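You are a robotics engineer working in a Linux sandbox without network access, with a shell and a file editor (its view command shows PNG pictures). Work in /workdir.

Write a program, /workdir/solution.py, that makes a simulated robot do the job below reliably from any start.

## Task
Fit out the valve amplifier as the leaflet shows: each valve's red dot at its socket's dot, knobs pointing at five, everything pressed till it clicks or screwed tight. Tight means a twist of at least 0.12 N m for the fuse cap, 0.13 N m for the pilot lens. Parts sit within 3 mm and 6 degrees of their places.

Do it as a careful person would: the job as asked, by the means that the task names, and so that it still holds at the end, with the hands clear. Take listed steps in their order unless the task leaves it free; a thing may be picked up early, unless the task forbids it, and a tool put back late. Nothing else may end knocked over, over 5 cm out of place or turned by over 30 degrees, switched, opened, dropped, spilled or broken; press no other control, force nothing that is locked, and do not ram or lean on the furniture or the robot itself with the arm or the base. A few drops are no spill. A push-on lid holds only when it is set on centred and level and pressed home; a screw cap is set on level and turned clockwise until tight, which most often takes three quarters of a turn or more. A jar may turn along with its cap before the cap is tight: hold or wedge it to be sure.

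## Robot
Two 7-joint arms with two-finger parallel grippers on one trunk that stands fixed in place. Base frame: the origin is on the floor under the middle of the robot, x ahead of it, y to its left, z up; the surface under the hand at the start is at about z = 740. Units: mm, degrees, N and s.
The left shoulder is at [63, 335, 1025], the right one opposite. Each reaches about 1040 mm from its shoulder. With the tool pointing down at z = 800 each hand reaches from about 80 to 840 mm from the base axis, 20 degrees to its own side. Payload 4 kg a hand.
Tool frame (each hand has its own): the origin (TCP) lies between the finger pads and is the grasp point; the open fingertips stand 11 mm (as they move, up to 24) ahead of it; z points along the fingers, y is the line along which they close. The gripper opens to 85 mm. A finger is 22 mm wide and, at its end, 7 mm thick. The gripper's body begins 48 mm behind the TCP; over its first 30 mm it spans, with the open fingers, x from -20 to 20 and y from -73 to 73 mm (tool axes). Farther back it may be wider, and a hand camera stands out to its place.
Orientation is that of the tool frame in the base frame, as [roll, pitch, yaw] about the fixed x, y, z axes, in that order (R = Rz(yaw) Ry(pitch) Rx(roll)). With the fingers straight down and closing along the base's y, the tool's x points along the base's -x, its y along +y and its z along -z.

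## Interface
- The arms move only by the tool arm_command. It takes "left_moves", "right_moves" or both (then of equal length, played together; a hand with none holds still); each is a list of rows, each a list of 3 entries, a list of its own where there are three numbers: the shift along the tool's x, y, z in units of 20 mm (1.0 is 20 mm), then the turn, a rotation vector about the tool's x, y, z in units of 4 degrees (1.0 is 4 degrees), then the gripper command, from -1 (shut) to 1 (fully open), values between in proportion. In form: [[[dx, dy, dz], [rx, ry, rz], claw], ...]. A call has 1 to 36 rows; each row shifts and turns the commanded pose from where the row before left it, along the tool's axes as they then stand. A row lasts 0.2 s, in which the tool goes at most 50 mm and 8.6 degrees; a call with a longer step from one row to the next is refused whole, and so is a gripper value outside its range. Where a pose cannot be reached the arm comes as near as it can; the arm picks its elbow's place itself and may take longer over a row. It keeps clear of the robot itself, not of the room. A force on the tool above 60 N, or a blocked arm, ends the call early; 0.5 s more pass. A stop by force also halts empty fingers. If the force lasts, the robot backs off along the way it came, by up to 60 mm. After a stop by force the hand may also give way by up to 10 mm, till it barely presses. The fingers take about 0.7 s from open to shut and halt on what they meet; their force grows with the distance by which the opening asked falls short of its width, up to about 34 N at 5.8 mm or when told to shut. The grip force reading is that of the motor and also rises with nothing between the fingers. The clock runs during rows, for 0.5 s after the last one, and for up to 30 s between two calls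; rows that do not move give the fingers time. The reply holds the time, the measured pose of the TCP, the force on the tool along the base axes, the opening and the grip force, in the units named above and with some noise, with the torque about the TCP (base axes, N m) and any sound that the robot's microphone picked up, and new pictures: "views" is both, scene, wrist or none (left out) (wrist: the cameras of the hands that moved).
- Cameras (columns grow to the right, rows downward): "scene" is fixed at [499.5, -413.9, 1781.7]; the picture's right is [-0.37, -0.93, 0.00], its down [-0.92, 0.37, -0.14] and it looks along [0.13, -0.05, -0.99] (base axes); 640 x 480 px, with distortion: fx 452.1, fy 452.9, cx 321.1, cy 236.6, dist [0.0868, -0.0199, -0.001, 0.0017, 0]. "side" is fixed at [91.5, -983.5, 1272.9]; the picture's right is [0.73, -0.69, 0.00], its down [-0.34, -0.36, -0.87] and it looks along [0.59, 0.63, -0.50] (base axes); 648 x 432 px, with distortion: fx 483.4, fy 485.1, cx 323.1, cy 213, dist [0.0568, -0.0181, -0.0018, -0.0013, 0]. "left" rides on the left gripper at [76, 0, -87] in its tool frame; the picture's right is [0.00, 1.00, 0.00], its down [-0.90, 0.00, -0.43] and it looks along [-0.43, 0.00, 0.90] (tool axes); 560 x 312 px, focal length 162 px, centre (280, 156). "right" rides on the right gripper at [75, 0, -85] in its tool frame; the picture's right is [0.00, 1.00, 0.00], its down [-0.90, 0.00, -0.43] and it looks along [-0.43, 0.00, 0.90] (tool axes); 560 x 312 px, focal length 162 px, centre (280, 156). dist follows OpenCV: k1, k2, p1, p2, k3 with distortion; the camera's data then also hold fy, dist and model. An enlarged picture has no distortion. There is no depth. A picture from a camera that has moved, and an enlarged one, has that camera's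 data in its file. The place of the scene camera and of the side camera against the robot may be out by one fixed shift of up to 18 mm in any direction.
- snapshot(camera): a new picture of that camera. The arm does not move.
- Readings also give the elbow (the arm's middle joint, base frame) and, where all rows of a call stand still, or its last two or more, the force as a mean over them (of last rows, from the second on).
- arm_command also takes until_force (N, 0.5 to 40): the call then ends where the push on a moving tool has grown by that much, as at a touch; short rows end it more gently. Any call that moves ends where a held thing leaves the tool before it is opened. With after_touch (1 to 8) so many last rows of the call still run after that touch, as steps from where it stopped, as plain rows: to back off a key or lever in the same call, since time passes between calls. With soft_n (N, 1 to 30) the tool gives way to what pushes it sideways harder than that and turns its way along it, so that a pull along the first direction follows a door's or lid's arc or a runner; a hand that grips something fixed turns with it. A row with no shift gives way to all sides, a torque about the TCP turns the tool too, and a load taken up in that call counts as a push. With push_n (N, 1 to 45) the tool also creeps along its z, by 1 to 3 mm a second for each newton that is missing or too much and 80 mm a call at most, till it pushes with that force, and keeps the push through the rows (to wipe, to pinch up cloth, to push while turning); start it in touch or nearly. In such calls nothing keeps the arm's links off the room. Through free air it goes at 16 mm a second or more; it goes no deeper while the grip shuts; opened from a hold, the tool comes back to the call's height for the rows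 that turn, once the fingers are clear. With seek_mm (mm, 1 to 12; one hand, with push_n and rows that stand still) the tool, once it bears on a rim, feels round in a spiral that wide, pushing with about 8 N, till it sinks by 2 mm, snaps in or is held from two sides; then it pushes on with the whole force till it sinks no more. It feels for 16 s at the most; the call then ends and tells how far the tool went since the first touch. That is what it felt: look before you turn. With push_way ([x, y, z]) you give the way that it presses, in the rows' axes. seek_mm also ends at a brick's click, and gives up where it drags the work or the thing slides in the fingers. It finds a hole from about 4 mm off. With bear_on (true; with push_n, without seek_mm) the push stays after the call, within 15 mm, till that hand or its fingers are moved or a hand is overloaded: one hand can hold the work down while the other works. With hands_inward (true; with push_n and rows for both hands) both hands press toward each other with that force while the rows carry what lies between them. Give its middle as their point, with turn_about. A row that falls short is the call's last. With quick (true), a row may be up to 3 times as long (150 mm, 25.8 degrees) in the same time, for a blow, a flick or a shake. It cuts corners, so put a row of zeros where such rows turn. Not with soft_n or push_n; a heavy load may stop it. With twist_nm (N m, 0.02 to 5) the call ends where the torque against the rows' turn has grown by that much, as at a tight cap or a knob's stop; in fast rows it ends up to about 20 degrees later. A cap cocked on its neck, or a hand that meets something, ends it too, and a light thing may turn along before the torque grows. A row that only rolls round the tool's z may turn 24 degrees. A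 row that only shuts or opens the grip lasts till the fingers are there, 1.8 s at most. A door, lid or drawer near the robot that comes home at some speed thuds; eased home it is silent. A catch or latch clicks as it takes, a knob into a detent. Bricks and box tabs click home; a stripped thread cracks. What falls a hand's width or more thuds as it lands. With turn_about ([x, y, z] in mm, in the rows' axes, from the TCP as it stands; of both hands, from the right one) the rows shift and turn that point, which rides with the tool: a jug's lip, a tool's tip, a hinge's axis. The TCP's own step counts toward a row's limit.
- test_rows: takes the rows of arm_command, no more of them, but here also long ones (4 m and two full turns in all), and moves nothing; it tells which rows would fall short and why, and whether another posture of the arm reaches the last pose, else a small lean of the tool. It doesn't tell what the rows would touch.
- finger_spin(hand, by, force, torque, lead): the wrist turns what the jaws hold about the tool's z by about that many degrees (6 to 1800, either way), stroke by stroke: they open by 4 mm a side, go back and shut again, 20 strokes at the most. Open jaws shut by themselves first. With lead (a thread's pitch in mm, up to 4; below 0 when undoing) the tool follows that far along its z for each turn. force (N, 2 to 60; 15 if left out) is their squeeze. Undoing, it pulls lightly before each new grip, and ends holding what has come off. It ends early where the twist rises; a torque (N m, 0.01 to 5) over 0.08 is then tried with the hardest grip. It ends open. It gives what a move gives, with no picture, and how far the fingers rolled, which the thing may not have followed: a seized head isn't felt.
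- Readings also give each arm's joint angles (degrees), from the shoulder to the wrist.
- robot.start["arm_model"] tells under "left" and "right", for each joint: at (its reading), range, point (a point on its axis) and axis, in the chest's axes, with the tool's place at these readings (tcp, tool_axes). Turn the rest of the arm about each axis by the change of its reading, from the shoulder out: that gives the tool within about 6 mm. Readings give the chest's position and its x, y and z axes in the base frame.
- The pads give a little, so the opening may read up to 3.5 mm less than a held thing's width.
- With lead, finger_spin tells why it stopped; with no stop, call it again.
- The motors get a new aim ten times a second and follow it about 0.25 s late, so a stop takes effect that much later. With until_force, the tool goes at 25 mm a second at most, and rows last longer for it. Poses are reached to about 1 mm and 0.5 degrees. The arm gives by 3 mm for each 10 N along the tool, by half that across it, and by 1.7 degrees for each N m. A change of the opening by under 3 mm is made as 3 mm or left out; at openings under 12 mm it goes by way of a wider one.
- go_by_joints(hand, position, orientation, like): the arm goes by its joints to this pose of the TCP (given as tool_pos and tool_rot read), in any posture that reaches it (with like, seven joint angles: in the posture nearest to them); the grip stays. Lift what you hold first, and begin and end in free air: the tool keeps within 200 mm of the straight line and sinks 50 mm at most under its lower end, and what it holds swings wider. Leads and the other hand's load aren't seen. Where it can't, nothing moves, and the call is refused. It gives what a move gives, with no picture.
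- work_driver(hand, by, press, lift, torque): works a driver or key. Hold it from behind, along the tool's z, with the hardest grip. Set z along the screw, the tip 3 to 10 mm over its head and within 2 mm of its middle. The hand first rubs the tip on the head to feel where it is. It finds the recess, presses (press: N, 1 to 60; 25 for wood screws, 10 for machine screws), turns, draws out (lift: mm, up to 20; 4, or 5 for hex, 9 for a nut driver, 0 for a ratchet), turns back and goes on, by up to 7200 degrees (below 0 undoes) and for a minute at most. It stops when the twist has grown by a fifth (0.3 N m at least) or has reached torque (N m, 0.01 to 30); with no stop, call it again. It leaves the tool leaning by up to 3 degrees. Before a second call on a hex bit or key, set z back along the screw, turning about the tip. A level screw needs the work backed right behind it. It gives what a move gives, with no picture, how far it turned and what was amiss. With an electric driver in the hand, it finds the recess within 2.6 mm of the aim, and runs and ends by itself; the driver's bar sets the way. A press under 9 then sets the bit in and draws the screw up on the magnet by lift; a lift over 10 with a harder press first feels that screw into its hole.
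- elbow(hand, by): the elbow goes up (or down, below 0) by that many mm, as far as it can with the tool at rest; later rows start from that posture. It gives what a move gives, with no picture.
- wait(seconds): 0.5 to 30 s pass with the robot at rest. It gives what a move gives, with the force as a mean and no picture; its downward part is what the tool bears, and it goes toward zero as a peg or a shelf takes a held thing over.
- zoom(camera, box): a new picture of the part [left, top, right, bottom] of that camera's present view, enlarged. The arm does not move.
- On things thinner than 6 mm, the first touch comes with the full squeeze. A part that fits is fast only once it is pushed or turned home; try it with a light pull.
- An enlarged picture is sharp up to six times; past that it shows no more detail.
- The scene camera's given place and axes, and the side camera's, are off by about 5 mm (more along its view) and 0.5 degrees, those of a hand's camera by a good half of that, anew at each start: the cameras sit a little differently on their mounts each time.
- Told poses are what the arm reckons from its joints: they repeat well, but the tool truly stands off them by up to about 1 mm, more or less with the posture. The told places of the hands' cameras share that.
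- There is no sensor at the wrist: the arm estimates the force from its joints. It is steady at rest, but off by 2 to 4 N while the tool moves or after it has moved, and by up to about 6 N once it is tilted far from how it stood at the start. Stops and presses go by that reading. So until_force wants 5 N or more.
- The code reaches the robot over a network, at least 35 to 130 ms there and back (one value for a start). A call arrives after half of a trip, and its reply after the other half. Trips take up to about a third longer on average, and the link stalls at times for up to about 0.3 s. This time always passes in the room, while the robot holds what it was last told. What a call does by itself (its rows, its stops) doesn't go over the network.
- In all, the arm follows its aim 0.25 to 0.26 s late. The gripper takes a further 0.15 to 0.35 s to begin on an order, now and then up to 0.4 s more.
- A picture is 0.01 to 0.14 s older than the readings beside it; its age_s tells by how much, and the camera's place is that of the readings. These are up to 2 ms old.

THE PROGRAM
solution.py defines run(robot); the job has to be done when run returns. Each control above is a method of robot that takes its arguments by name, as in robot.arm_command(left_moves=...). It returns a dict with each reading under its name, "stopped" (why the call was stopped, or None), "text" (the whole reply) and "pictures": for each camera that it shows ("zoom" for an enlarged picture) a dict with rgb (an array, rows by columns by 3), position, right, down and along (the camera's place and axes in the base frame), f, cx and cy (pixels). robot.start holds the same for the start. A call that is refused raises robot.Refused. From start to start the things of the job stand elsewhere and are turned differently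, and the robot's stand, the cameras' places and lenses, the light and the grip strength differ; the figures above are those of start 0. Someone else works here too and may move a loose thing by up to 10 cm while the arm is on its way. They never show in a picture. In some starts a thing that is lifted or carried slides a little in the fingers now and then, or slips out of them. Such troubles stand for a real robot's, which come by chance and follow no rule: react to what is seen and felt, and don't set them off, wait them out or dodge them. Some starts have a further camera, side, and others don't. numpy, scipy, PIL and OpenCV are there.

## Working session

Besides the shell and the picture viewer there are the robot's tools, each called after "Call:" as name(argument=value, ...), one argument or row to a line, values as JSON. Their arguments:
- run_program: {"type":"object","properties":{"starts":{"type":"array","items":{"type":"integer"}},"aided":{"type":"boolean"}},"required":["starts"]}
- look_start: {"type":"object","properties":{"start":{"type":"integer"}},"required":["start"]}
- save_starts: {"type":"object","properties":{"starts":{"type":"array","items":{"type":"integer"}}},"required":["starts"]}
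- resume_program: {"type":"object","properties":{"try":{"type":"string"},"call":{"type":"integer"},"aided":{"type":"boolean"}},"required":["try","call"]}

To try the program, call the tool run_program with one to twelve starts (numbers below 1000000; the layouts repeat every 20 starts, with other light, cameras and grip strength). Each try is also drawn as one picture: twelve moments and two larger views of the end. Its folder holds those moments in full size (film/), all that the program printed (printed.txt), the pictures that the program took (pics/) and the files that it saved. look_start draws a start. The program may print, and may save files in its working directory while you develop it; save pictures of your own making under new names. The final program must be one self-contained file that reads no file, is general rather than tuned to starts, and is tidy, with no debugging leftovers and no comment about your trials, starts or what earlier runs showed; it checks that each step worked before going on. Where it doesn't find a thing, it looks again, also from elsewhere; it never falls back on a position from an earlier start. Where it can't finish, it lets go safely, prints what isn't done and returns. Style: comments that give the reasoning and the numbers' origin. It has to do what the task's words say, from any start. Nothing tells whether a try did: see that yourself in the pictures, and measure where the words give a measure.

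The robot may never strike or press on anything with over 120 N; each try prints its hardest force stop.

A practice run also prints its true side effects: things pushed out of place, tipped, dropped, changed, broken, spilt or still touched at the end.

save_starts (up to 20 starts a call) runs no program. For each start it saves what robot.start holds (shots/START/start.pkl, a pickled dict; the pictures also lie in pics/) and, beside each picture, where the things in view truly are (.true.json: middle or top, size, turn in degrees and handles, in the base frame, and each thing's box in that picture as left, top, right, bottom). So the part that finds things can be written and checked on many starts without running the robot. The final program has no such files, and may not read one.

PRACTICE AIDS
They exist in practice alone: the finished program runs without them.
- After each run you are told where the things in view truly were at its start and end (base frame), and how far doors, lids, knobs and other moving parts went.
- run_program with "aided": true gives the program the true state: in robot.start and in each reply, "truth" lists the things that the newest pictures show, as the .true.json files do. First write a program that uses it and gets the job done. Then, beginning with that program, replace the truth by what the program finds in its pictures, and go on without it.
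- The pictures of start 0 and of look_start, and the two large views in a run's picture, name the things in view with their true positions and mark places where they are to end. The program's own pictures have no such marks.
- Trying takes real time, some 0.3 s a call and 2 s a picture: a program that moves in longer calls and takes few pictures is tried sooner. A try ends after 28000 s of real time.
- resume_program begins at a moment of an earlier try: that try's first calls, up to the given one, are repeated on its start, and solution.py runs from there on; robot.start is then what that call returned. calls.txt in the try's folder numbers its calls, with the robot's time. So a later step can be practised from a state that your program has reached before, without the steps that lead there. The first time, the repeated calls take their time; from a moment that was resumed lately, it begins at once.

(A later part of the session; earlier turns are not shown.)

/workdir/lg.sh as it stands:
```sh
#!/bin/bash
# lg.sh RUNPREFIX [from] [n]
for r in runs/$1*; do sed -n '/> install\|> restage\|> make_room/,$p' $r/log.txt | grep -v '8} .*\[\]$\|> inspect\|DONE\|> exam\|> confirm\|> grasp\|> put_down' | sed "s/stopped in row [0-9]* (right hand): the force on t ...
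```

```bash
cd /workdir && W=150 ./lg.sh 029 1 130
```

```text
 4 107 > install rectifier [ 716.6 -191.8 790.9] yaw-154.1 s0.89 ([ 2.7 -1.1 81.4], A[157.5 12. 0. ], 29, 49.00) rectifier [ 794.8 -442.9 838.2] yaw17
 7 110 < confirm rectifier [ 716.6 -191.8 790.9] yaw-154.1 s1.15 [T [ 0.4 -0.2 0.1] y-65.0 t0]
 9 113 slide 3.2 s0.98 rectifier [ 716.6 -191.8 791. ] yaw-154.0 s0.00 [T [ 0.4 -0.2 -0. ] y-65.0 t0] [ 3.5 12. 0.2]
 12 116 slide 1.0 s0.90 rectifier [ 794.7 -443.1 877.8] yaw-180.0 s0.00 [T [0.3 0.1 0.2] y-91.0 t0] [-22.5 12. 0.1]
 13 118 arm_co {'until_force': 6.0} [ 792.3 -442.1 885.5] F [-1.3 0.5 2.6] w 27.6 ['TOUCH']
 15 119 arm_co {'push_n': 30, 'soft_n': 2} [ 793.8 -441.7 876.2] F [-4.4 1.7 30. ] w 27.6 ['heard: snap']
 18 126 < inspect rectifier [ 796.8 -443.1 835.6] yaw176.8 s0.00 [T [-0.8 0.1 2.4] y-91.0 t1]
 18 126 < install True
 29 126 > install power [ 656.1 -192.5 797.9] yaw134.4 s1.06 [T [0.9 0.5 0.1] y-130.0 t0] ([ 3.5 1.5 89. ], A[-157.5 16. -0. ], 31, 51.00) power [ 794
 33 129 < confirm power [ 658.4 -191.4 797.9] yaw134.4 s1.04 [T [-1.4 -0.6 0.1] y-130.0 t0]
 34 132 slide -2.5 s0.99 power [ 658.4 -191.5 798.1] yaw134.5 s0.00 [T [-1.4 0.5 -0.1] y-130.0 t1] [-23. 16. 0.1]
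 37 134 slide -4.2 s0.80 power [ 794.2 -544.9 886. ] yaw179.6 s0.00 [T [-1.2 -0.1 -0. ] y-85.0 t1] [22.1 16. -0.1]
 38 136 arm_co {'until_force': 6.0} [ 790.9 -546.1 896.4] F [-0.8 0.6 5.3] w 31.2 ['TOUCH']
 40 137 arm_co {'push_n': 30, 'soft_n': 2} [ 794.8 -545.4 895.5] F [-0.4 1.1 31.7] w 31.2 []
 42 138 arm_co {'push_n': 30, 'seek_mm': 4} [ 797.2 -544.7 884. ] F [-1.8 1.6 6.1] w 31.2 ['the right tool went since the first touch: [2.4, 0.3, -11.
 46 144 < inspect power [ 795.1 -542.9 845.6] yaw-169.5 s0.00 [T [ 2.9 -1.1 0.4] y-85.0 t4]
 46 144 < install True
 54 144 > restage power [ 488.3 -140.6 756.9] L138 s1.07 [T [-0.3 0.6 -0.9] y52.0 t92] ([-13.9 0. 62.3], A[ 0. 62. 0.], 31, 51.00)
 59 147 ! confirm the power is no longer where it was
 59 147 ! grasp the power is no longer where it was
 59 147 ! restage the power is no longer where it was
 59 147 > recover the power is no longer where it was
 59 147 > look_again power [ 488.3 -140.6 756.9] L138 s1.07 [T [-0.3 0.6 -0.9] y52.0 t92]
 69 163 go_by_ {'hand': 'right', 'position': [548.6618249510019, -829.9, 996.8480711760262], 'orientation': [180.0, -14.999999999999996, 0.0]} [ 548.5
 87 181 < examine power [ 488. -141. 756.9] L138 s1.05 [T [ 0. 1. -0.9] y52.0 t92]
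 97 181 > restage power [ 488. -141. 756.9] L138 s1.05 [T [ 0. 1. -0.9] y52.0 t92] ([-13.9 0. 62.3], A[ 0. 62. 0.], 31, 51.00)
 102 185 < confirm power [ 488. -140.7 756.9] L138 s0.83 [T [ 0. 0.7 -0.9] y52.0 t92]
 109 191 arm_co {'until_force': 5} [ 432.1 -587.8 801.4] F [-2.2 0.8 3.6] w 31.7 ['TOUCH']
 113 197 < examine power [ 419.3 -595.4 789.9] yaw-33.3 s0.89 [T [ 0.7 -0.6 0.1] y53.0 t0]
 115 197 > install power [ 419.3 -595.4 789.9] yaw-33.3 s0.89 [T [ 0.7 -0.6 0.1] y53.0 t0] ([ 1.8 -4.4 88.7], A[-67.5 -20. -0. ], 31, 51.00) power [ 7
 118 200 < confirm power [ 419.9 -595.5 789.9] yaw-33.3 s0.86 [T [ 0.1 -0.5 0.1] y53.0 t0]
 119 203 slide -1.5 s0.10 power [ 420.3 -595.5 790.2] yaw-33.2 s0.00 [T [-0.3 -0.5 -0.2] y53.0 t0] [-100.7 -20.1 -0.2]
 122 205 slide 2.5 s0.67 power [ 794.3 -492.9 886.3] yaw179.8 s0.00 [T [ 0.7 -0.1 -0.3] y-94.0 t0] [112.3 -20. -0.2]
 122 205 ! install the power has slid in the fingers
 122 205 > recover the power has slid in the fingers
 126 208 arm_co {'until_force': 5} [ 419.4 -589.1 829.4] F [-0.1 -0.1 3. ] w 30.7 ['TOUCH']
 129 214 < examine power [ 418.9 -592.5 789.9] yaw161.3 s0.90 [T [ 1.1 -0.5 0.1] y-109.0 t0]
 132 214 > install power [ 418.9 -592.5 789.9] yaw161.3 s0.90 [T [ 1.1 -0.5 0.1] y-109.0 t0] ([ 1.8 -4.4 88.7], A[112.5 20. -0. ], 31, 51.00) power [ 
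 135 217 < confirm power [ 420.1 -593.9 789.9] yaw161.3 s1.10 [T [-0.1 0.9 0.1] y-109.0 t0]
 136 220 slide 0.8 s0.87 power [ 420.8 -593.7 790.1] yaw161.2 s0.00 [T [ 0.2 0.7 -0.1] y-109.0 t1] [-86.3 19.9 0.2]
 139 222 slide -1.8 s0.89 power [ 794.7 -493.1 885.3] yaw-180.0 s0.00 [T [-0.7 0.1 0.7] y-90.0 t1] [-67.5 20. 0. ]
 141 224 arm_co {'until_force': 6.0} [ 794.1 -490.2 893.1] F [-1.3 1. 3. ] w 30.4 ['TOUCH']
 142 225 arm_co {'push_n': 30, 'soft_n': 2} [ 794.4 -490.1 883.9] F [-4.1 0.7 28.6] w 30.4 ['heard: snap']
 144 228 go_by_ {'hand': 'right', 'position': [743.3649024064891, -493.75136830590964, 981.926492599013], 'orientation': [180.0, -14.999999999999996, 
 146 232 < inspect power [ 796.1 -493.4 841.7] yaw179.6 s0.00 [T [-1.1 -0.6 3.3] y-90.0 t1]
 146 232 < install True
 155 232 > install preamp [ 656.2 -247.4 782. ] yaw-134.0 s0.89 [T [-0.2 -0.6 0. ] y-45.0 t0] ([ 0. 0. 52.3], A[157.5 0. 0. ], 21, 41.00) preamp [ 733
 159 235 < confirm preamp [ 656.2 -247.3 782. ] yaw-134.0 s0.95 [T [-0.2 -0.7 0. ] y-45.0 t0]
 160 238 slide -1.5 s0.78 preamp [ 656.1 -247.1 782.2] yaw-134.3 s0.00 [T [-0.1 0.1 -0.2] y-45.0 t0] [23.2 -0.2 0.1]
 162 240 slide -3.2 s0.80 preamp [ 732.9 -469.7 864.3] yaw-179.9 s0.00 [T [ 0.1 -0.3 -0.3] y-91.0 t0] [-22.4 -0. -0. ]
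 164 242 arm_co {'until_force': 6.0} [ 733.6 -470.1 853.7] F [-0.7 -0.9 3.5] w 20.0 ['TOUCH']
 165 243 arm_co {'push_n': 22, 'soft_n': 2} [ 733.6 -469.7 847.3] F [-2.7 0.2 21.8] w 20.0 ['heard: snap']
 167 246 go_by_ {'hand': 'right', 'position': [682.3958835269049, -469.67277331241166, 937.6932533649897], 'orientation': [180.0, -14.999999999999996,
 168 250 < inspect preamp [ 733.5 -469.3 820.6] yaw180.0 s0.00 [T [ 0.5 -0.7 2.4] y-91.0 t0]
 168 250 < install True
 174 250 > install preamp [ 716.1 -247.7 782. ] yaw149.7 s0.88 [T [-0.1 -0.3 0. ] y-120.0 t0] ([ 0. 0. 52.3], A[-157.5 0. 0. ], 21, 41.00) preamp [ 73
 177 253 < confirm preamp [ 714.2 -247.7 782. ] yaw149.7 s0.91 [T [ 1.8 -0.3 0. ] y-120.0 t0]
 178 256 slide -1.5 s0.81 preamp [ 714.4 -247.1 782.1] yaw149.8 s0.00 [T [ 1.6 0.1 -0.1] y-120.0 t0] [-7.7 0.2 0.1]
 181 259 slide -1.2 s0.71 preamp [ 733.5 -522.1 865.7] yaw-180.0 s0.00 [T [2.5 1.1 0.3] y-90.0 t0] [22.5 0. -0.1]
 183 261 arm_co {'until_force': 6.0} [ 733.1 -522.4 853.6] F [-1.5 -0.6 2.3] w 20.3 ['TOUCH']
 184 262 arm_co {'push_n': 22, 'soft_n': 2} [ 731.9 -522.4 846.8] F [-2. 1. 22.3] w 20.3 ['heard: snap']
 186 265 go_by_ {'hand': 'right', 'position': [682.328867525589, -521.6727301283127, 937.6932533649897], 'orientation': [180.0, -14.999999999999996, 0
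 188 269 < inspect preamp [ 733.3 -521.1 820.3] yaw-178.6 s0.00 [T [ 0.7 -0.9 2.7] y-89.0 t1]
 188 269 < install True
 192 269 > restage preamp [ 521.9 -233.5 750.9] L70 s1.18 [T [ 0.1 0.5 -0.9] y163.0 t91] ([-18.3 0. 37.4], A[ 0. 70. 0.], 21, 41.00)
 194 272 ! confirm the preamp is no longer where it was
 194 272 ! grasp the preamp is no longer where it was
 194 272 ! restage the preamp is no longer where it was
 194 272 > recover the preamp is no longer where it was
 194 272 > look_again preamp [ 521.9 -233.5 750.9] L70 s1.18 [T [ 0.1 0.5 -0.9] y163.0 t91]
 216 304 < examine preamp [ 522. -233.6 750.9] L70 s1.22 [T [-0. 0.6 -0.9] y163.0 t91]
 220 304 > restage preamp [ 522. -233.6 750.9] L70 s1.22 [T [-0. 0.6 -0.9] y163.0 t91] ([-18.3 0. 37.4], A[ 0. 70. 0.], 21, 41.00)
 223 307 ! confirm the preamp is no longer where it was
 223 307 ! grasp the preamp is no longer where it was
 223 307 ! restage the preamp is no longer where it was
 223 307 > recover the preamp is no longer where it was
 223 307 > look_again preamp [ 522. -233.6 750.9] L70 s1.22 [T [-0. 0.6 -0.9] y163.0 t91]
 231 323 go_by_ {'hand': 'right', 'position': [548.6618249510019, -829.9, 996.8673406735006], 'orientation': [180.0, -14.999999999999996, 0.0]} [ 548.
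 245 341 < examine preamp [ 522. -233.8 750.9] L70 s1.23 [T [ 0. 0.8 -0.9] y163.0 t91]
 249 341 > restage preamp [ 522. -233.8 750.9] L70 s1.23 [T [ 0. 0.8 -0.9] y163.0 t91] ([-18.3 0. 37.4], A[ 0. 70. 0.], 21, 41.00)
 252 344 ! confirm the preamp is no longer where it was
 252 344 ! grasp the preamp is no longer where it was
 252 344 ! restage the preamp is no longer where it was
 252 344 > recover the preamp is no longer where it was
 252 344 > look_again preamp [ 522. -233.8 750.9] L70 s1.23 [T [ 0. 0.8 -0.9] y163.0 t91]
 275 377 < examine preamp [ 522.2 -233.6 750.9] L70 s1.19 [T [-0.2 0.6 -0.9] y163.0 t91]
 280 377 > restage preamp [ 522.2 -233.6 750.9] L70 s1.19 [T [-0.2 0.6 -0.9] y163.0 t91] ([-18.3 0. 37.4], A[ 0. 70. 0.], 21, 41.00)
 283 380 ! confirm the preamp is no longer where it was
 283 380 ! grasp the preamp is no longer where it was
 283 380 ! restage the preamp is no longer where it was
 283 380 > recover the preamp is no longer where it was
 283 380 > look_again preamp [ 522.2 -233.6 750.9] L70 s1.19 [T [-0.2 0.6 -0.9] y163.0 t91]
 293 396 go_by_ {'hand': 'right', 'position': [548.6618249510019, -829.9, 996.8532235845688], 'orientation': [180.0, -14.999999999999996, 0.0]} [ 549.
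 309 414 < examine preamp [ 521.9 -233.8 750.9] L70 s1.19 [T [ 0.1 0.8 -0.9] y163.0 t91]
 313 414 > restage preamp [ 521.9 -233.8 750.9] L70 s1.19 [T [ 0.1 0.8 -0.9] y163.0 t91] ([-18.3 0. 37.4], A[ 0. 70. 0.], 21, 41.00)
 315 417 ! confirm the preamp is no longer where it was
 315 417 ! grasp the preamp is no longer where it was
 315 417 ! restage the preamp is no longer where it was
 315 417 > recover the preamp is no longer where it was
 315 417 > look_again preamp [ 521.9 -233.8 750.9] L70 s1.19 [T [ 0.1 0.8 -0.9] y163.0 t91]
 337 450 < examine preamp [ 521.9 -233.6 750.9] L70 s1.22 [T [ 0.1 0.6 -0.9] y163.0 t91]
 341 450 > restage preamp [ 521.9 -233.6 750.9] L70 s1.22 [T [ 0.1 0.6 -0.9] y163.0 t91] ([-18.3 0. 37.4], A[ 0. 70. 0.], 21, 41.00)
 344 453 ! confirm the preamp is no longer where it was
 344 453 ! grasp the preamp is no longer where it was
 344 453 ! restage the preamp is no longer where it was
 344 453 > recover the preamp is no longer where it was
 344 453 > look_again preamp [ 521.9 -233.6 750.9] L70 s1.22 [T [ 0.1 0.6 -0.9] y163.0 t91]
 354 469 go_by_ {'hand': 'right', 'position': [548.6618249510019, -829.9, 996.8498766916955], 'orientation': [180.0, -14.999999999999996, 0.0]} [ 549.
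 371 487 < examine preamp [ 521.9 -233.8 750.9] L70 s1.23 [T [ 0.1 0.8 -0.9] y163.0 t91]
 375 487 > restage preamp [ 521.9 -233.8 750.9] L70 s1.23 [T [ 0.1 0.8 -0.9] y163.0 t91] ([-18.3 0. 37.4], A[ 0. 70. 0.], 21, 41.00)
 378 490 ! confirm the preamp is no longer where it was
 378 490 ! grasp the preamp is no longer where it was
 378 490 ! restage the preamp is no longer where it was
 378 490 > recover the preamp is no longer where it was
 378 490 > look_again preamp [ 521.9 -233.8 750.9] L70 s1.23 [T [ 0.1 0.8 -0.9] y163.0 t91]
 402 523 < examine preamp [ 522.1 -233.6 750.9] L70 s1.18 [T [-0.1 0.6 -0.9] y163.0 t91]
 406 523 > restage preamp [ 522.1 -233.6 750.9] L70 s1.18 [T [-0.1 0.6 -0.9] y163.0 t91] ([-18.3 0. 37.4], A[ 0. 70. 0.], 21, 41.00)
 408 526 ! confirm the preamp is no longer where it was
 408 526 ! grasp the preamp is no longer where it was
 408 526 ! restage the preamp is no longer where it was
 408 526 > recover the preamp is no longer where it was
 408 526 > look_again preamp [ 522.1 -233.6 750.9] L70 s1.18 [T [-0.1 0.6 -0.9] y163.0 t91]
 418 542 go_by_ {'hand': 'right', 'position': [548.6618249510019, -829.9, 996.8403288098673], 'orientation': [180.0, -14.999999999999996, 0.0]} [ 548.
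 431 560 < examine preamp [ 521.9 -233.8 750.9] L70 s1.23 [T [ 0.1 0.8 -0.9] y163.0 t91]
 436 560 > restage preamp [ 521.9 -233.8 750.9] L70 s1.23 [T [ 0.1 0.8 -0.9] y163.0 t91] ([-18.3 0. 37.4], A[ 0. 70. 0.], 21, 41.00)
 439 563 ! confirm the preamp is no longer where it was
 439 563 ! grasp the preamp is no longer where it was
 439 563 ! restage the preamp is no longer where it was
 439 563 > recover the preamp is no longer where it was
 439 563 > look_again preamp [ 521.9 -233.8 750.9] L70 s1.23 [T [ 0.1 0.8 -0.9] y163.0 t91]
```

```bash
cd /workdir && ls && wc -l src/* exp/* && cat mk.sh lg.sh && cat src/00_head.py src/10_base.py
```

```text
b.sh
dev
exp
lg.sh
mk.sh
mont.py
pics
rect.py
runs
shots
solution.py
src
start0
v
    15 src/00_head.py
    65 src/10_base.py
   153 src/20_shapes.py
    48 src/25_parts.py
   170 src/30_pictures.py
   204 src/40_bench.py
    49 src/45_relief.py
   134 src/50_arm.py
   112 src/55_holds.py
   228 src/60_looking.py
   177 src/70_moving.py
   131 src/80_fitting.py
    45 exp/ba.py
    27 exp/ba2.py
    40 exp/circ.py
    69 exp/dev.py
    15 exp/e1.py
    41 exp/e10.py
    30 exp/e11.py
    45 exp/e12.py
    29 exp/e13.py
    16 exp/e14.py
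    12 exp/e15.py
    17 exp/e16.py
    10 exp/e2.py
    14 exp/e3.py
    27 exp/e4.py
    21 exp/e5.py
    37 exp/e6.py
     8 exp/e7.py
    26 exp/e8.py
    31 exp/e9.py
     3 exp/he0.npy
    18 exp/job.py
   119 exp/lib.py
    11 exp/m1.py
  2197 total
#!/bin/bash
# solution.py = src/*.py ; with an argument, exp/ARG.py is appended (dev hooks / experiments)
cd /workdir
python3 - "$@" <<'PY'
import glob,sys
parts=[open(f).read().strip('\n') for f in sorted(glob.glob('src/*.py'))]
text='\n\n\n'.join(parts)+'\n'
open('dev/prog.py','w').write(text)
for a in sys.argv[1:]: text+='\n\n'+open(f'exp/{a}.py').read()
open('solution.py','w').write(text)
PY
#!/bin/bash
# lg.sh RUNPREFIX [from] [n]
for r in runs/$1*; do sed -n '/> install\|> restage\|> make_room/,$p' $r/log.txt | grep -v '8} .*\[\]$\|> inspect\|DONE\|> exam\|> confirm\|> grasp\|> put_down' | sed "s/stopped in row [0-9]* (right hand): the force on the tool changed by as much as was asked[^']*/TOUCH/; s/ valve//g; s/Hold(.*//; s/  */ /g" | cut -c1-${W:-230} | tail -n +${2:-1} | head -${3:-80}; tail -5 $r/printed.txt; done
"""Fits out the valve amplifier with the right arm, in the leaflet's order.

Every thing is a small model of convex solids. The same models are matched to the hand camera's
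pictures, tell what hides what, and make a height map that the hand is kept above.
Units: mm, degrees, N.
"""
import collections
import functools
import itertools

import cv2
import numpy as np
from scipy import ndimage
from scipy.optimize import least_squares
from scipy.spatial.transform import Rotation
UP = np.array([0.0, 0.0, 1.0])


class Trouble(Exception):
    """A step did not work; the caller looks again and tries once more."""

    def __init__(self, text, *lost):
        super().__init__(text)
        self.lost = lost  # the things that may no longer be where they were


def vec(*values):
    return np.array(values, float)


def unit(v):
    return v / (np.linalg.norm(v, axis=-1, keepdims=True) + 1e-12)


def ramp(x, low, high):
    return np.clip((x - low) / (high - low), 0, 1)


def turn(axis, degrees):
    return Rotation.from_rotvec(unit(np.asarray(axis, float)) * np.radians(degrees)).as_matrix()


def level(azimuth):
    """The level unit vector (or vectors) with this azimuth."""
    a = np.radians(azimuth)
    return np.stack([np.cos(a), np.sin(a), 0 * a], -1)


def azimuth_of(v):
    return np.degrees(np.arctan2(v[1], v[0]))


def wrap(degrees, about=0.0):
    return (degrees - about + 180) % 360 - 180 + about


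def angle_between(a, b):
    return np.degrees(np.arccos(np.clip(unit(a) @ unit(b), -1, 1)))


def grid(*ranges):
    """All combinations of the given values, one to a row."""
    return np.stack(np.meshgrid(*ranges, indexing="ij"), -1).reshape(-1, len(ranges)).astype(float)


def attitude(heading, pitch=0.0, roll=0.0):
    """The tool's axes. With pitch and roll zero the fingers point down and the camera is on the
    side of `heading`. Pitch swings the fingers toward that side and keeps the closing line level;
    roll tips the closing line."""
    angles = np.stack(np.broadcast_arrays(heading, roll, np.negative(pitch)), -1)
    turnings = Rotation.from_euler("ZXY", angles.reshape(-1, 3), degrees=True).as_matrix()
    return turnings.reshape(*angles.shape, 3) * [1, -1, -1]


def angles_of(axes):
    """Heading, pitch and roll: the inverse of attitude()."""
    heading = azimuth_of(axes[:, 1]) + 90
    roll = -np.degrees(np.arcsin(np.clip(axes[2, 1], -1, 1)))
    fingers = (turn(UP, heading) @ turn([1, 0, 0], roll)).T @ axes[:, 2]
    return vec(wrap(heading), np.degrees(np.arctan2(fingers[0], -fingers[2])), roll)
```

```bash
cd /workdir && cat src/20_shapes.py src/25_parts.py
```

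```text
# ---------------------------------------------------------------- shapes

COLOURS = ("grey", "smoky", "bright", "pale", "black", "white", "red", "green", "brown", "pine", "gold", "glint")
SHINY = ("grey", "smoky", "bright", "pale", "black", "brown")  # seen at a slant, these only mirror or let through what is around them


def spread(length, step):
    """Fractions at the middles of equal pieces of about `step`."""
    n = max(1, round(length / step))
    return (np.arange(n) + 0.5) / n


class Solid:
    """A convex stack of polygons, with sample points on its skin and its edges. The colours are
    those of the bottom, of each band and of the top; None where the look can't be foretold."""

    def __init__(self, rings, colours, step, clear=False):
        self.corners, self.colours, self.clear = np.concatenate(rings), colours, clear
        n = len(rings[0])
        lid = unit(rings[-1].mean(0) - rings[0].mean(0))
        # The bottom and the top are bands that shrink to a point.
        rings = [0 * rings[0] + rings[0].mean(0), *rings, 0 * rings[-1] + rings[-1].mean(0)]
        normals, offsets, skin, edges = [], [], [], []
        for band, (low, high) in enumerate(zip(rings, rings[1:])):
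            low2, high2 = np.roll(low, -1, 0), np.roll(high, -1, 0)
            cap = band in (0, len(colours) - 1)
            normals.append(np.tile(lid if band else -lid, (n, 1)) if cap else unit(np.cross(high2 - low, high - low2)))
            offsets.append(np.sum(normals[-1] * low, 1))
            rise = spread(np.linalg.norm(high - low, axis=1).mean(), step)[:, None]
            for i in range(n):
                face, up = band * n + i, high[i] - low[i]
                across = spread(max(np.linalg.norm(low2[i] - low[i]), np.linalg.norm(high2[i] - high[i])), step)
                da, db = (low2[i] - low[i]) / len(across), (high2[i] - high[i]) / len(across)
                for s in across * len(across):
                    a, b = low[i] + s * da, high[i] + s * db
                    area = np.linalg.norm(np.cross(da + rise * (db - da), b - a), axis=1) / len(rise)
                    skin.append(np.c_[a + rise * (b - a), area, 0 * area + face, 0 * area + band])
                    edges += [[*a, *da, face, face - n]] if band else []
                edges += [] if cap else [[*(low[i] + t * up), *up / len(rise), face, band * n + (i - 1) % n] for t in rise]
        self.normals, self.offsets = np.concatenate(normals), np.concatenate(offsets)
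        self.skin, self.edges = np.concatenate(skin), np.array(edges)
        self.faces = self.edges[:, 6:].astype(int)
        self.sharp = np.prod(self.normals[self.faces], 1).sum(1) < 0.8
        self.planes = np.c_[self.normals, self.offsets][n - 1:1 - n]

    def crossing(self, points, ways):
        """Where the lines point + t * way enter and leave; they miss where that is out of order."""
        slope = ways @ self.planes[:, :3].T
        t = (self.planes[:, 3] - points @ self.planes[:, :3].T) / np.where(np.abs(slope) < 1e-9, 1e-9, slope)
        return np.where(slope <= -1e-9, t, -1e9).max(1), np.where(slope > -1e-9, t, 1e9).min(1)


def lathe(outline, colours, at=(0, 0), clear=False):
    """A round solid from (height, radius) pairs."""
    rings = [level(np.arange(20) * 18.0) * radius + [*at, height] for height, radius in outline]
    return Solid(rings, colours, np.clip(outline[0][1] / 3.5, 1.5, 8), clear)


def drum(low, high, radius, side=None, top=None, bottom=None, **how):
    return lathe([(low, radius), (high, radius)], (bottom, side, top), **how)


def prism(polygon, zs, side=None, top=None, step=8.0):
    return Solid([np.c_[polygon, [z] * len(polygon)] for z in zs], (None, side, top), step)


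def block(xs, ys, zs, side=None, top=None, step=8.0):
    (x0, x1), (y0, y1) = sorted(xs), sorted(ys)
    return prism([(x0, y0), (x1, y0), (x1, y1), (x0, y1)], zs, side, top, step)


class Shape:
    """Solids in a frame of their own: the origin is the middle of the foot, z the upright axis."""

    def __init__(self, name, *solids, turned=True, droop=0.0, dot=None):
        self.name, self.solids = name, solids
        self.turned = turned  # it looks the same from all round
        self.droop = droop  # lying, its top end is lower by this angle
        self.dot = dot  # radius and height of a valve's red dot on its side
        corners = np.concatenate([s.corners for s in solids])
        self.length = corners[:, 2].max()
        self.radius = np.linalg.norm(corners[:, :2], axis=1).max()
        self.size = np.linalg.norm(corners - UP * self.length / 2, axis=1).max()
        self.hull = np.concatenate([s.edges[:, :3] for s in solids] + [s.skin[:, :3] for s in solids])

    def hides(self, points, eye, own=False):
        ways = unit(eye - points)
        hidden = np.zeros(len(points), bool)
        for solid in self.solids:
            if not (own and solid.clear):
                enter, leave = solid.crossing(points, ways)
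                hidden |= (leave > np.maximum(enter, 0) + 1.5) & (enter < np.linalg.norm(eye - points, axis=1))
        return hidden

    def seen_from(self, eye):
        """The skin (point, colour, weight) and the edges (point, way across, weight) in sight. A
        band weighs as the root of its apparent area, so that small marks have a say too."""
        skin, edges = [np.zeros((0, 5))], []
        for solid in self.solids:
            slant = np.sum(solid.normals[solid.skin[:, 4].astype(int)] * unit(eye - solid.skin[:, :3]), 1)
            for band, colour in enumerate(solid.colours):
                area = solid.skin[:, 3] * slant * (ramp(slant, 0.45, 0.8) if colour in SHINY else 1)
                chosen = np.flatnonzero((solid.skin[:, 5] == band) & (area > 0)) if colour else []
                if len(chosen):
                    chosen = chosen[~self.hides(solid.skin[chosen, :3], eye, True)]
                    weight = area[chosen] / np.sqrt(area[chosen].sum() + 20)
                    skin.append(np.c_[solid.skin[chosen, :3], np.full(len(chosen), COLOURS.index(colour)), weight])
            one, other = (solid.normals @ eye > solid.offsets)[solid.faces].T
            shown = solid.edges[(one != other) | (one & solid.sharp & (not solid.clear))]
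            across = np.cross(shown[:, 3:6], unit(eye - shown[:, :3]))
            edges.append(np.c_[shown[:, :3], unit(across), np.linalg.norm(across, axis=1)])
        edges = np.concatenate(edges)
        return np.concatenate(skin), edges[~self.hides(edges[:, :3], eye, True)]


class Thing:
    """A shape at a place. The x axis points to a valve's dot, or along a knob's pointer."""

    def __init__(self, shape, foot, axes):
        self.shape, self.foot, self.axes = shape, foot, axes
        self.score, self.views = 0.0, []  # how well it matches, and the close pictures of it as it stands

    @property
    def middle(self):
        return self.at(UP * self.shape.length / 2)

    @property
    def top(self):
        return self.at(UP * self.shape.length)

    @property
    def standing(self):
        return self.axes[2, 2] > 0.7

    @property
    def yaw(self):
        return azimuth_of(self.axes[:, 0])

    def at(self, local):
        return self.foot + local @ self.axes.T

    def local(self, points):
        return (points - self.foot) @ self.axes

    def moved(self, shift, turning=np.eye(3)):
        return Thing(self.shape, self.middle + shift + turning @ (self.foot - self.middle), turning @ self.axes)

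    def hides(self, points, eye):
        ways = unit(points - eye)
        near = np.linalg.norm(np.cross(ways, self.middle - eye), axis=1) < self.shape.size
        if near.any():
            near[near] = self.shape.hides(self.local(points[near]), self.local(eye))
        return near
# ---------------------------------------------------------------- the kit
# Sizes were measured on enlarged pictures of the parts, to about half a millimetre.


def valve(name, base, radius, length, micas, droop, dot):
    """Pins and base, clear glass, gold rods up to the grey anode between two mica discs, a mirrored dome."""
    start, shoulder = base[-1].corners[:, 2].max(), length - 0.55 * radius
    dome = [(shoulder + 0.55 * radius * np.sin(a), radius * np.cos(a)) for a in (0, 0.45, 0.9, 1.35)]
    return Shape(name, *base, drum(start, shoulder, radius, clear=True), drum(start + 1, micas[0] - 1.5, 2.8, "gold"),
                 drum(*micas, 0.68 * radius, "smoky"), *[drum(h - 0.5, h + 0.5, radius - 2.2, "glint") for h in micas],
                 lathe(dome, (None, None, "grey", "bright", "grey")), droop=droop, dot=dot)


RECTIFIER = valve("rectifier valve", [drum(0, 12, 9.5), drum(12, 31, 16.5, "brown")], 14.5, 86, (41.5, 70.5), 3.5, (16.5, 22))
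POWER = valve("power valve", [drum(0, 12, 9.5), drum(12, 31, 16.5, "black")], 15.5, 100, (41.5, 83.5), 2, (16.5, 22))
PREAMP = valve("preamp valve", [drum(0, 7, 6.2)], 10.5, 56, (16.8, 44.3), 1, (10.5, 29.5))
CAN = Shape("shield can", drum(0, 56, 14.5, "bright", "bright"))
BULB = Shape("pilot bulb", drum(0, 10, 4.4),
             lathe([(10, 4.4), (15, 5.3), (20, 5.2), (23.5, 3.7), (25, 1.5)], (None, *["white"] * 5)))
FUSE = Shape("fuse", drum(0, 6, 3.1, "pale"), drum(6, 26, 3, clear=True), drum(26, 32, 3.1, "pale", "pale"))
LENS = Shape("pilot lens", drum(0, 12, 9.5, "grey"), lathe([(12, 9.5), (25, 9.5), (29, 5.5)], (None, *["green"] * 3)))
CAP = Shape("fuse cap", drum(0, 20.5, 9.7, "black", "black"))
KNOB = Shape("knob", drum(0, 7, 10.7, "red", "red"),
             prism([(-15.5, -5), (-3, -5.75), (16, -1.5), (16, 1.5), (-3, 5.75), (-15.5, 5)], (7, 21), "red", "red", 2),
             block((-2, 15), (-1, 1), (21, 21.2), None, "white", 1.5), turned=False)
RACK = Shape("valve rack", block((-91, 91), (-56, 56), (0, 22), None, "pine"), turned=False)
STAND = Shape("rail stand", block((-40.5, 40.5), (-63, 63), (0, 20), None, "pine"), turned=False)
FUSE_BLOCK = Shape("fuse block", block((-48.5, 48.5), (-20, 20), (0, 16), None, "pine", 5), turned=False)

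# A rail hangs from its level bar; its legs are 96 apart. Its x axis lies along the bar.
RAIL = Shape("guard rail", *[drum(0, 130, 4, at=(x, 0)) for x in (-48, 48)],
             Solid([np.c_[[x] * 20, level(np.arange(20) * 18.0)[:, :2] * 4 + [0, 136]] for x in (-42, 42)],
                   (None, "bright", None), 3), *[block((x - 5, x + 5), (-4, 4), (128, 138)) for x in (-47, 47)], turned=False)

PLATE = 53.5  # the chassis plate above the bench
# Places on the plate, from its middle: x to the rear, y to the left.
OCTAL_SOCKETS = [(55, 47), (55, -4), (55, -55)]
NOVAL_SOCKETS = [(-6, 20), (-6, -32), (-6, -84)]
SOCKET_DOTS = np.array([(x - 25.5, y, 0) for x, y in OCTAL_SOCKETS] + [(x - 20, y, 0) for x, y in NOVAL_SOCKETS])
FUSE_HOLDER, PILOT_HOLDER = (-12, 100), (-62, 100)
SHAFTS = [(-65, 30), (-65, -35), (-65, -100)]
RAIL_PLACES = [(0, 167), (0, -167)]
CHASSIS = Shape("chassis", block((-95, 95), (-180, 180), (-PLATE, 0), step=40),
                block((27, 88), (82, 154), (0, 62), step=40), block((30, 88), (-154, -92), (0, 56), step=40),
                *[drum(0, 12.8, 16.5, at=p) for p in OCTAL_SOCKETS], *[drum(0, 14.3, 12, at=p) for p in NOVAL_SOCKETS],
                drum(0, 8, 11, at=FUSE_HOLDER), drum(0, 8.5, 11, at=PILOT_HOLDER), *[drum(0, 15, 5, at=p) for p in SHAFTS])
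# The ledge behind the chassis and the leaflet on it, in the chassis' frame.
LEDGE = Shape("ledge", block((128, 250), (-700, 700), (-PLATE, 30), step=200), block((145, 250), (-230, 220), (30, 200), step=200))
```

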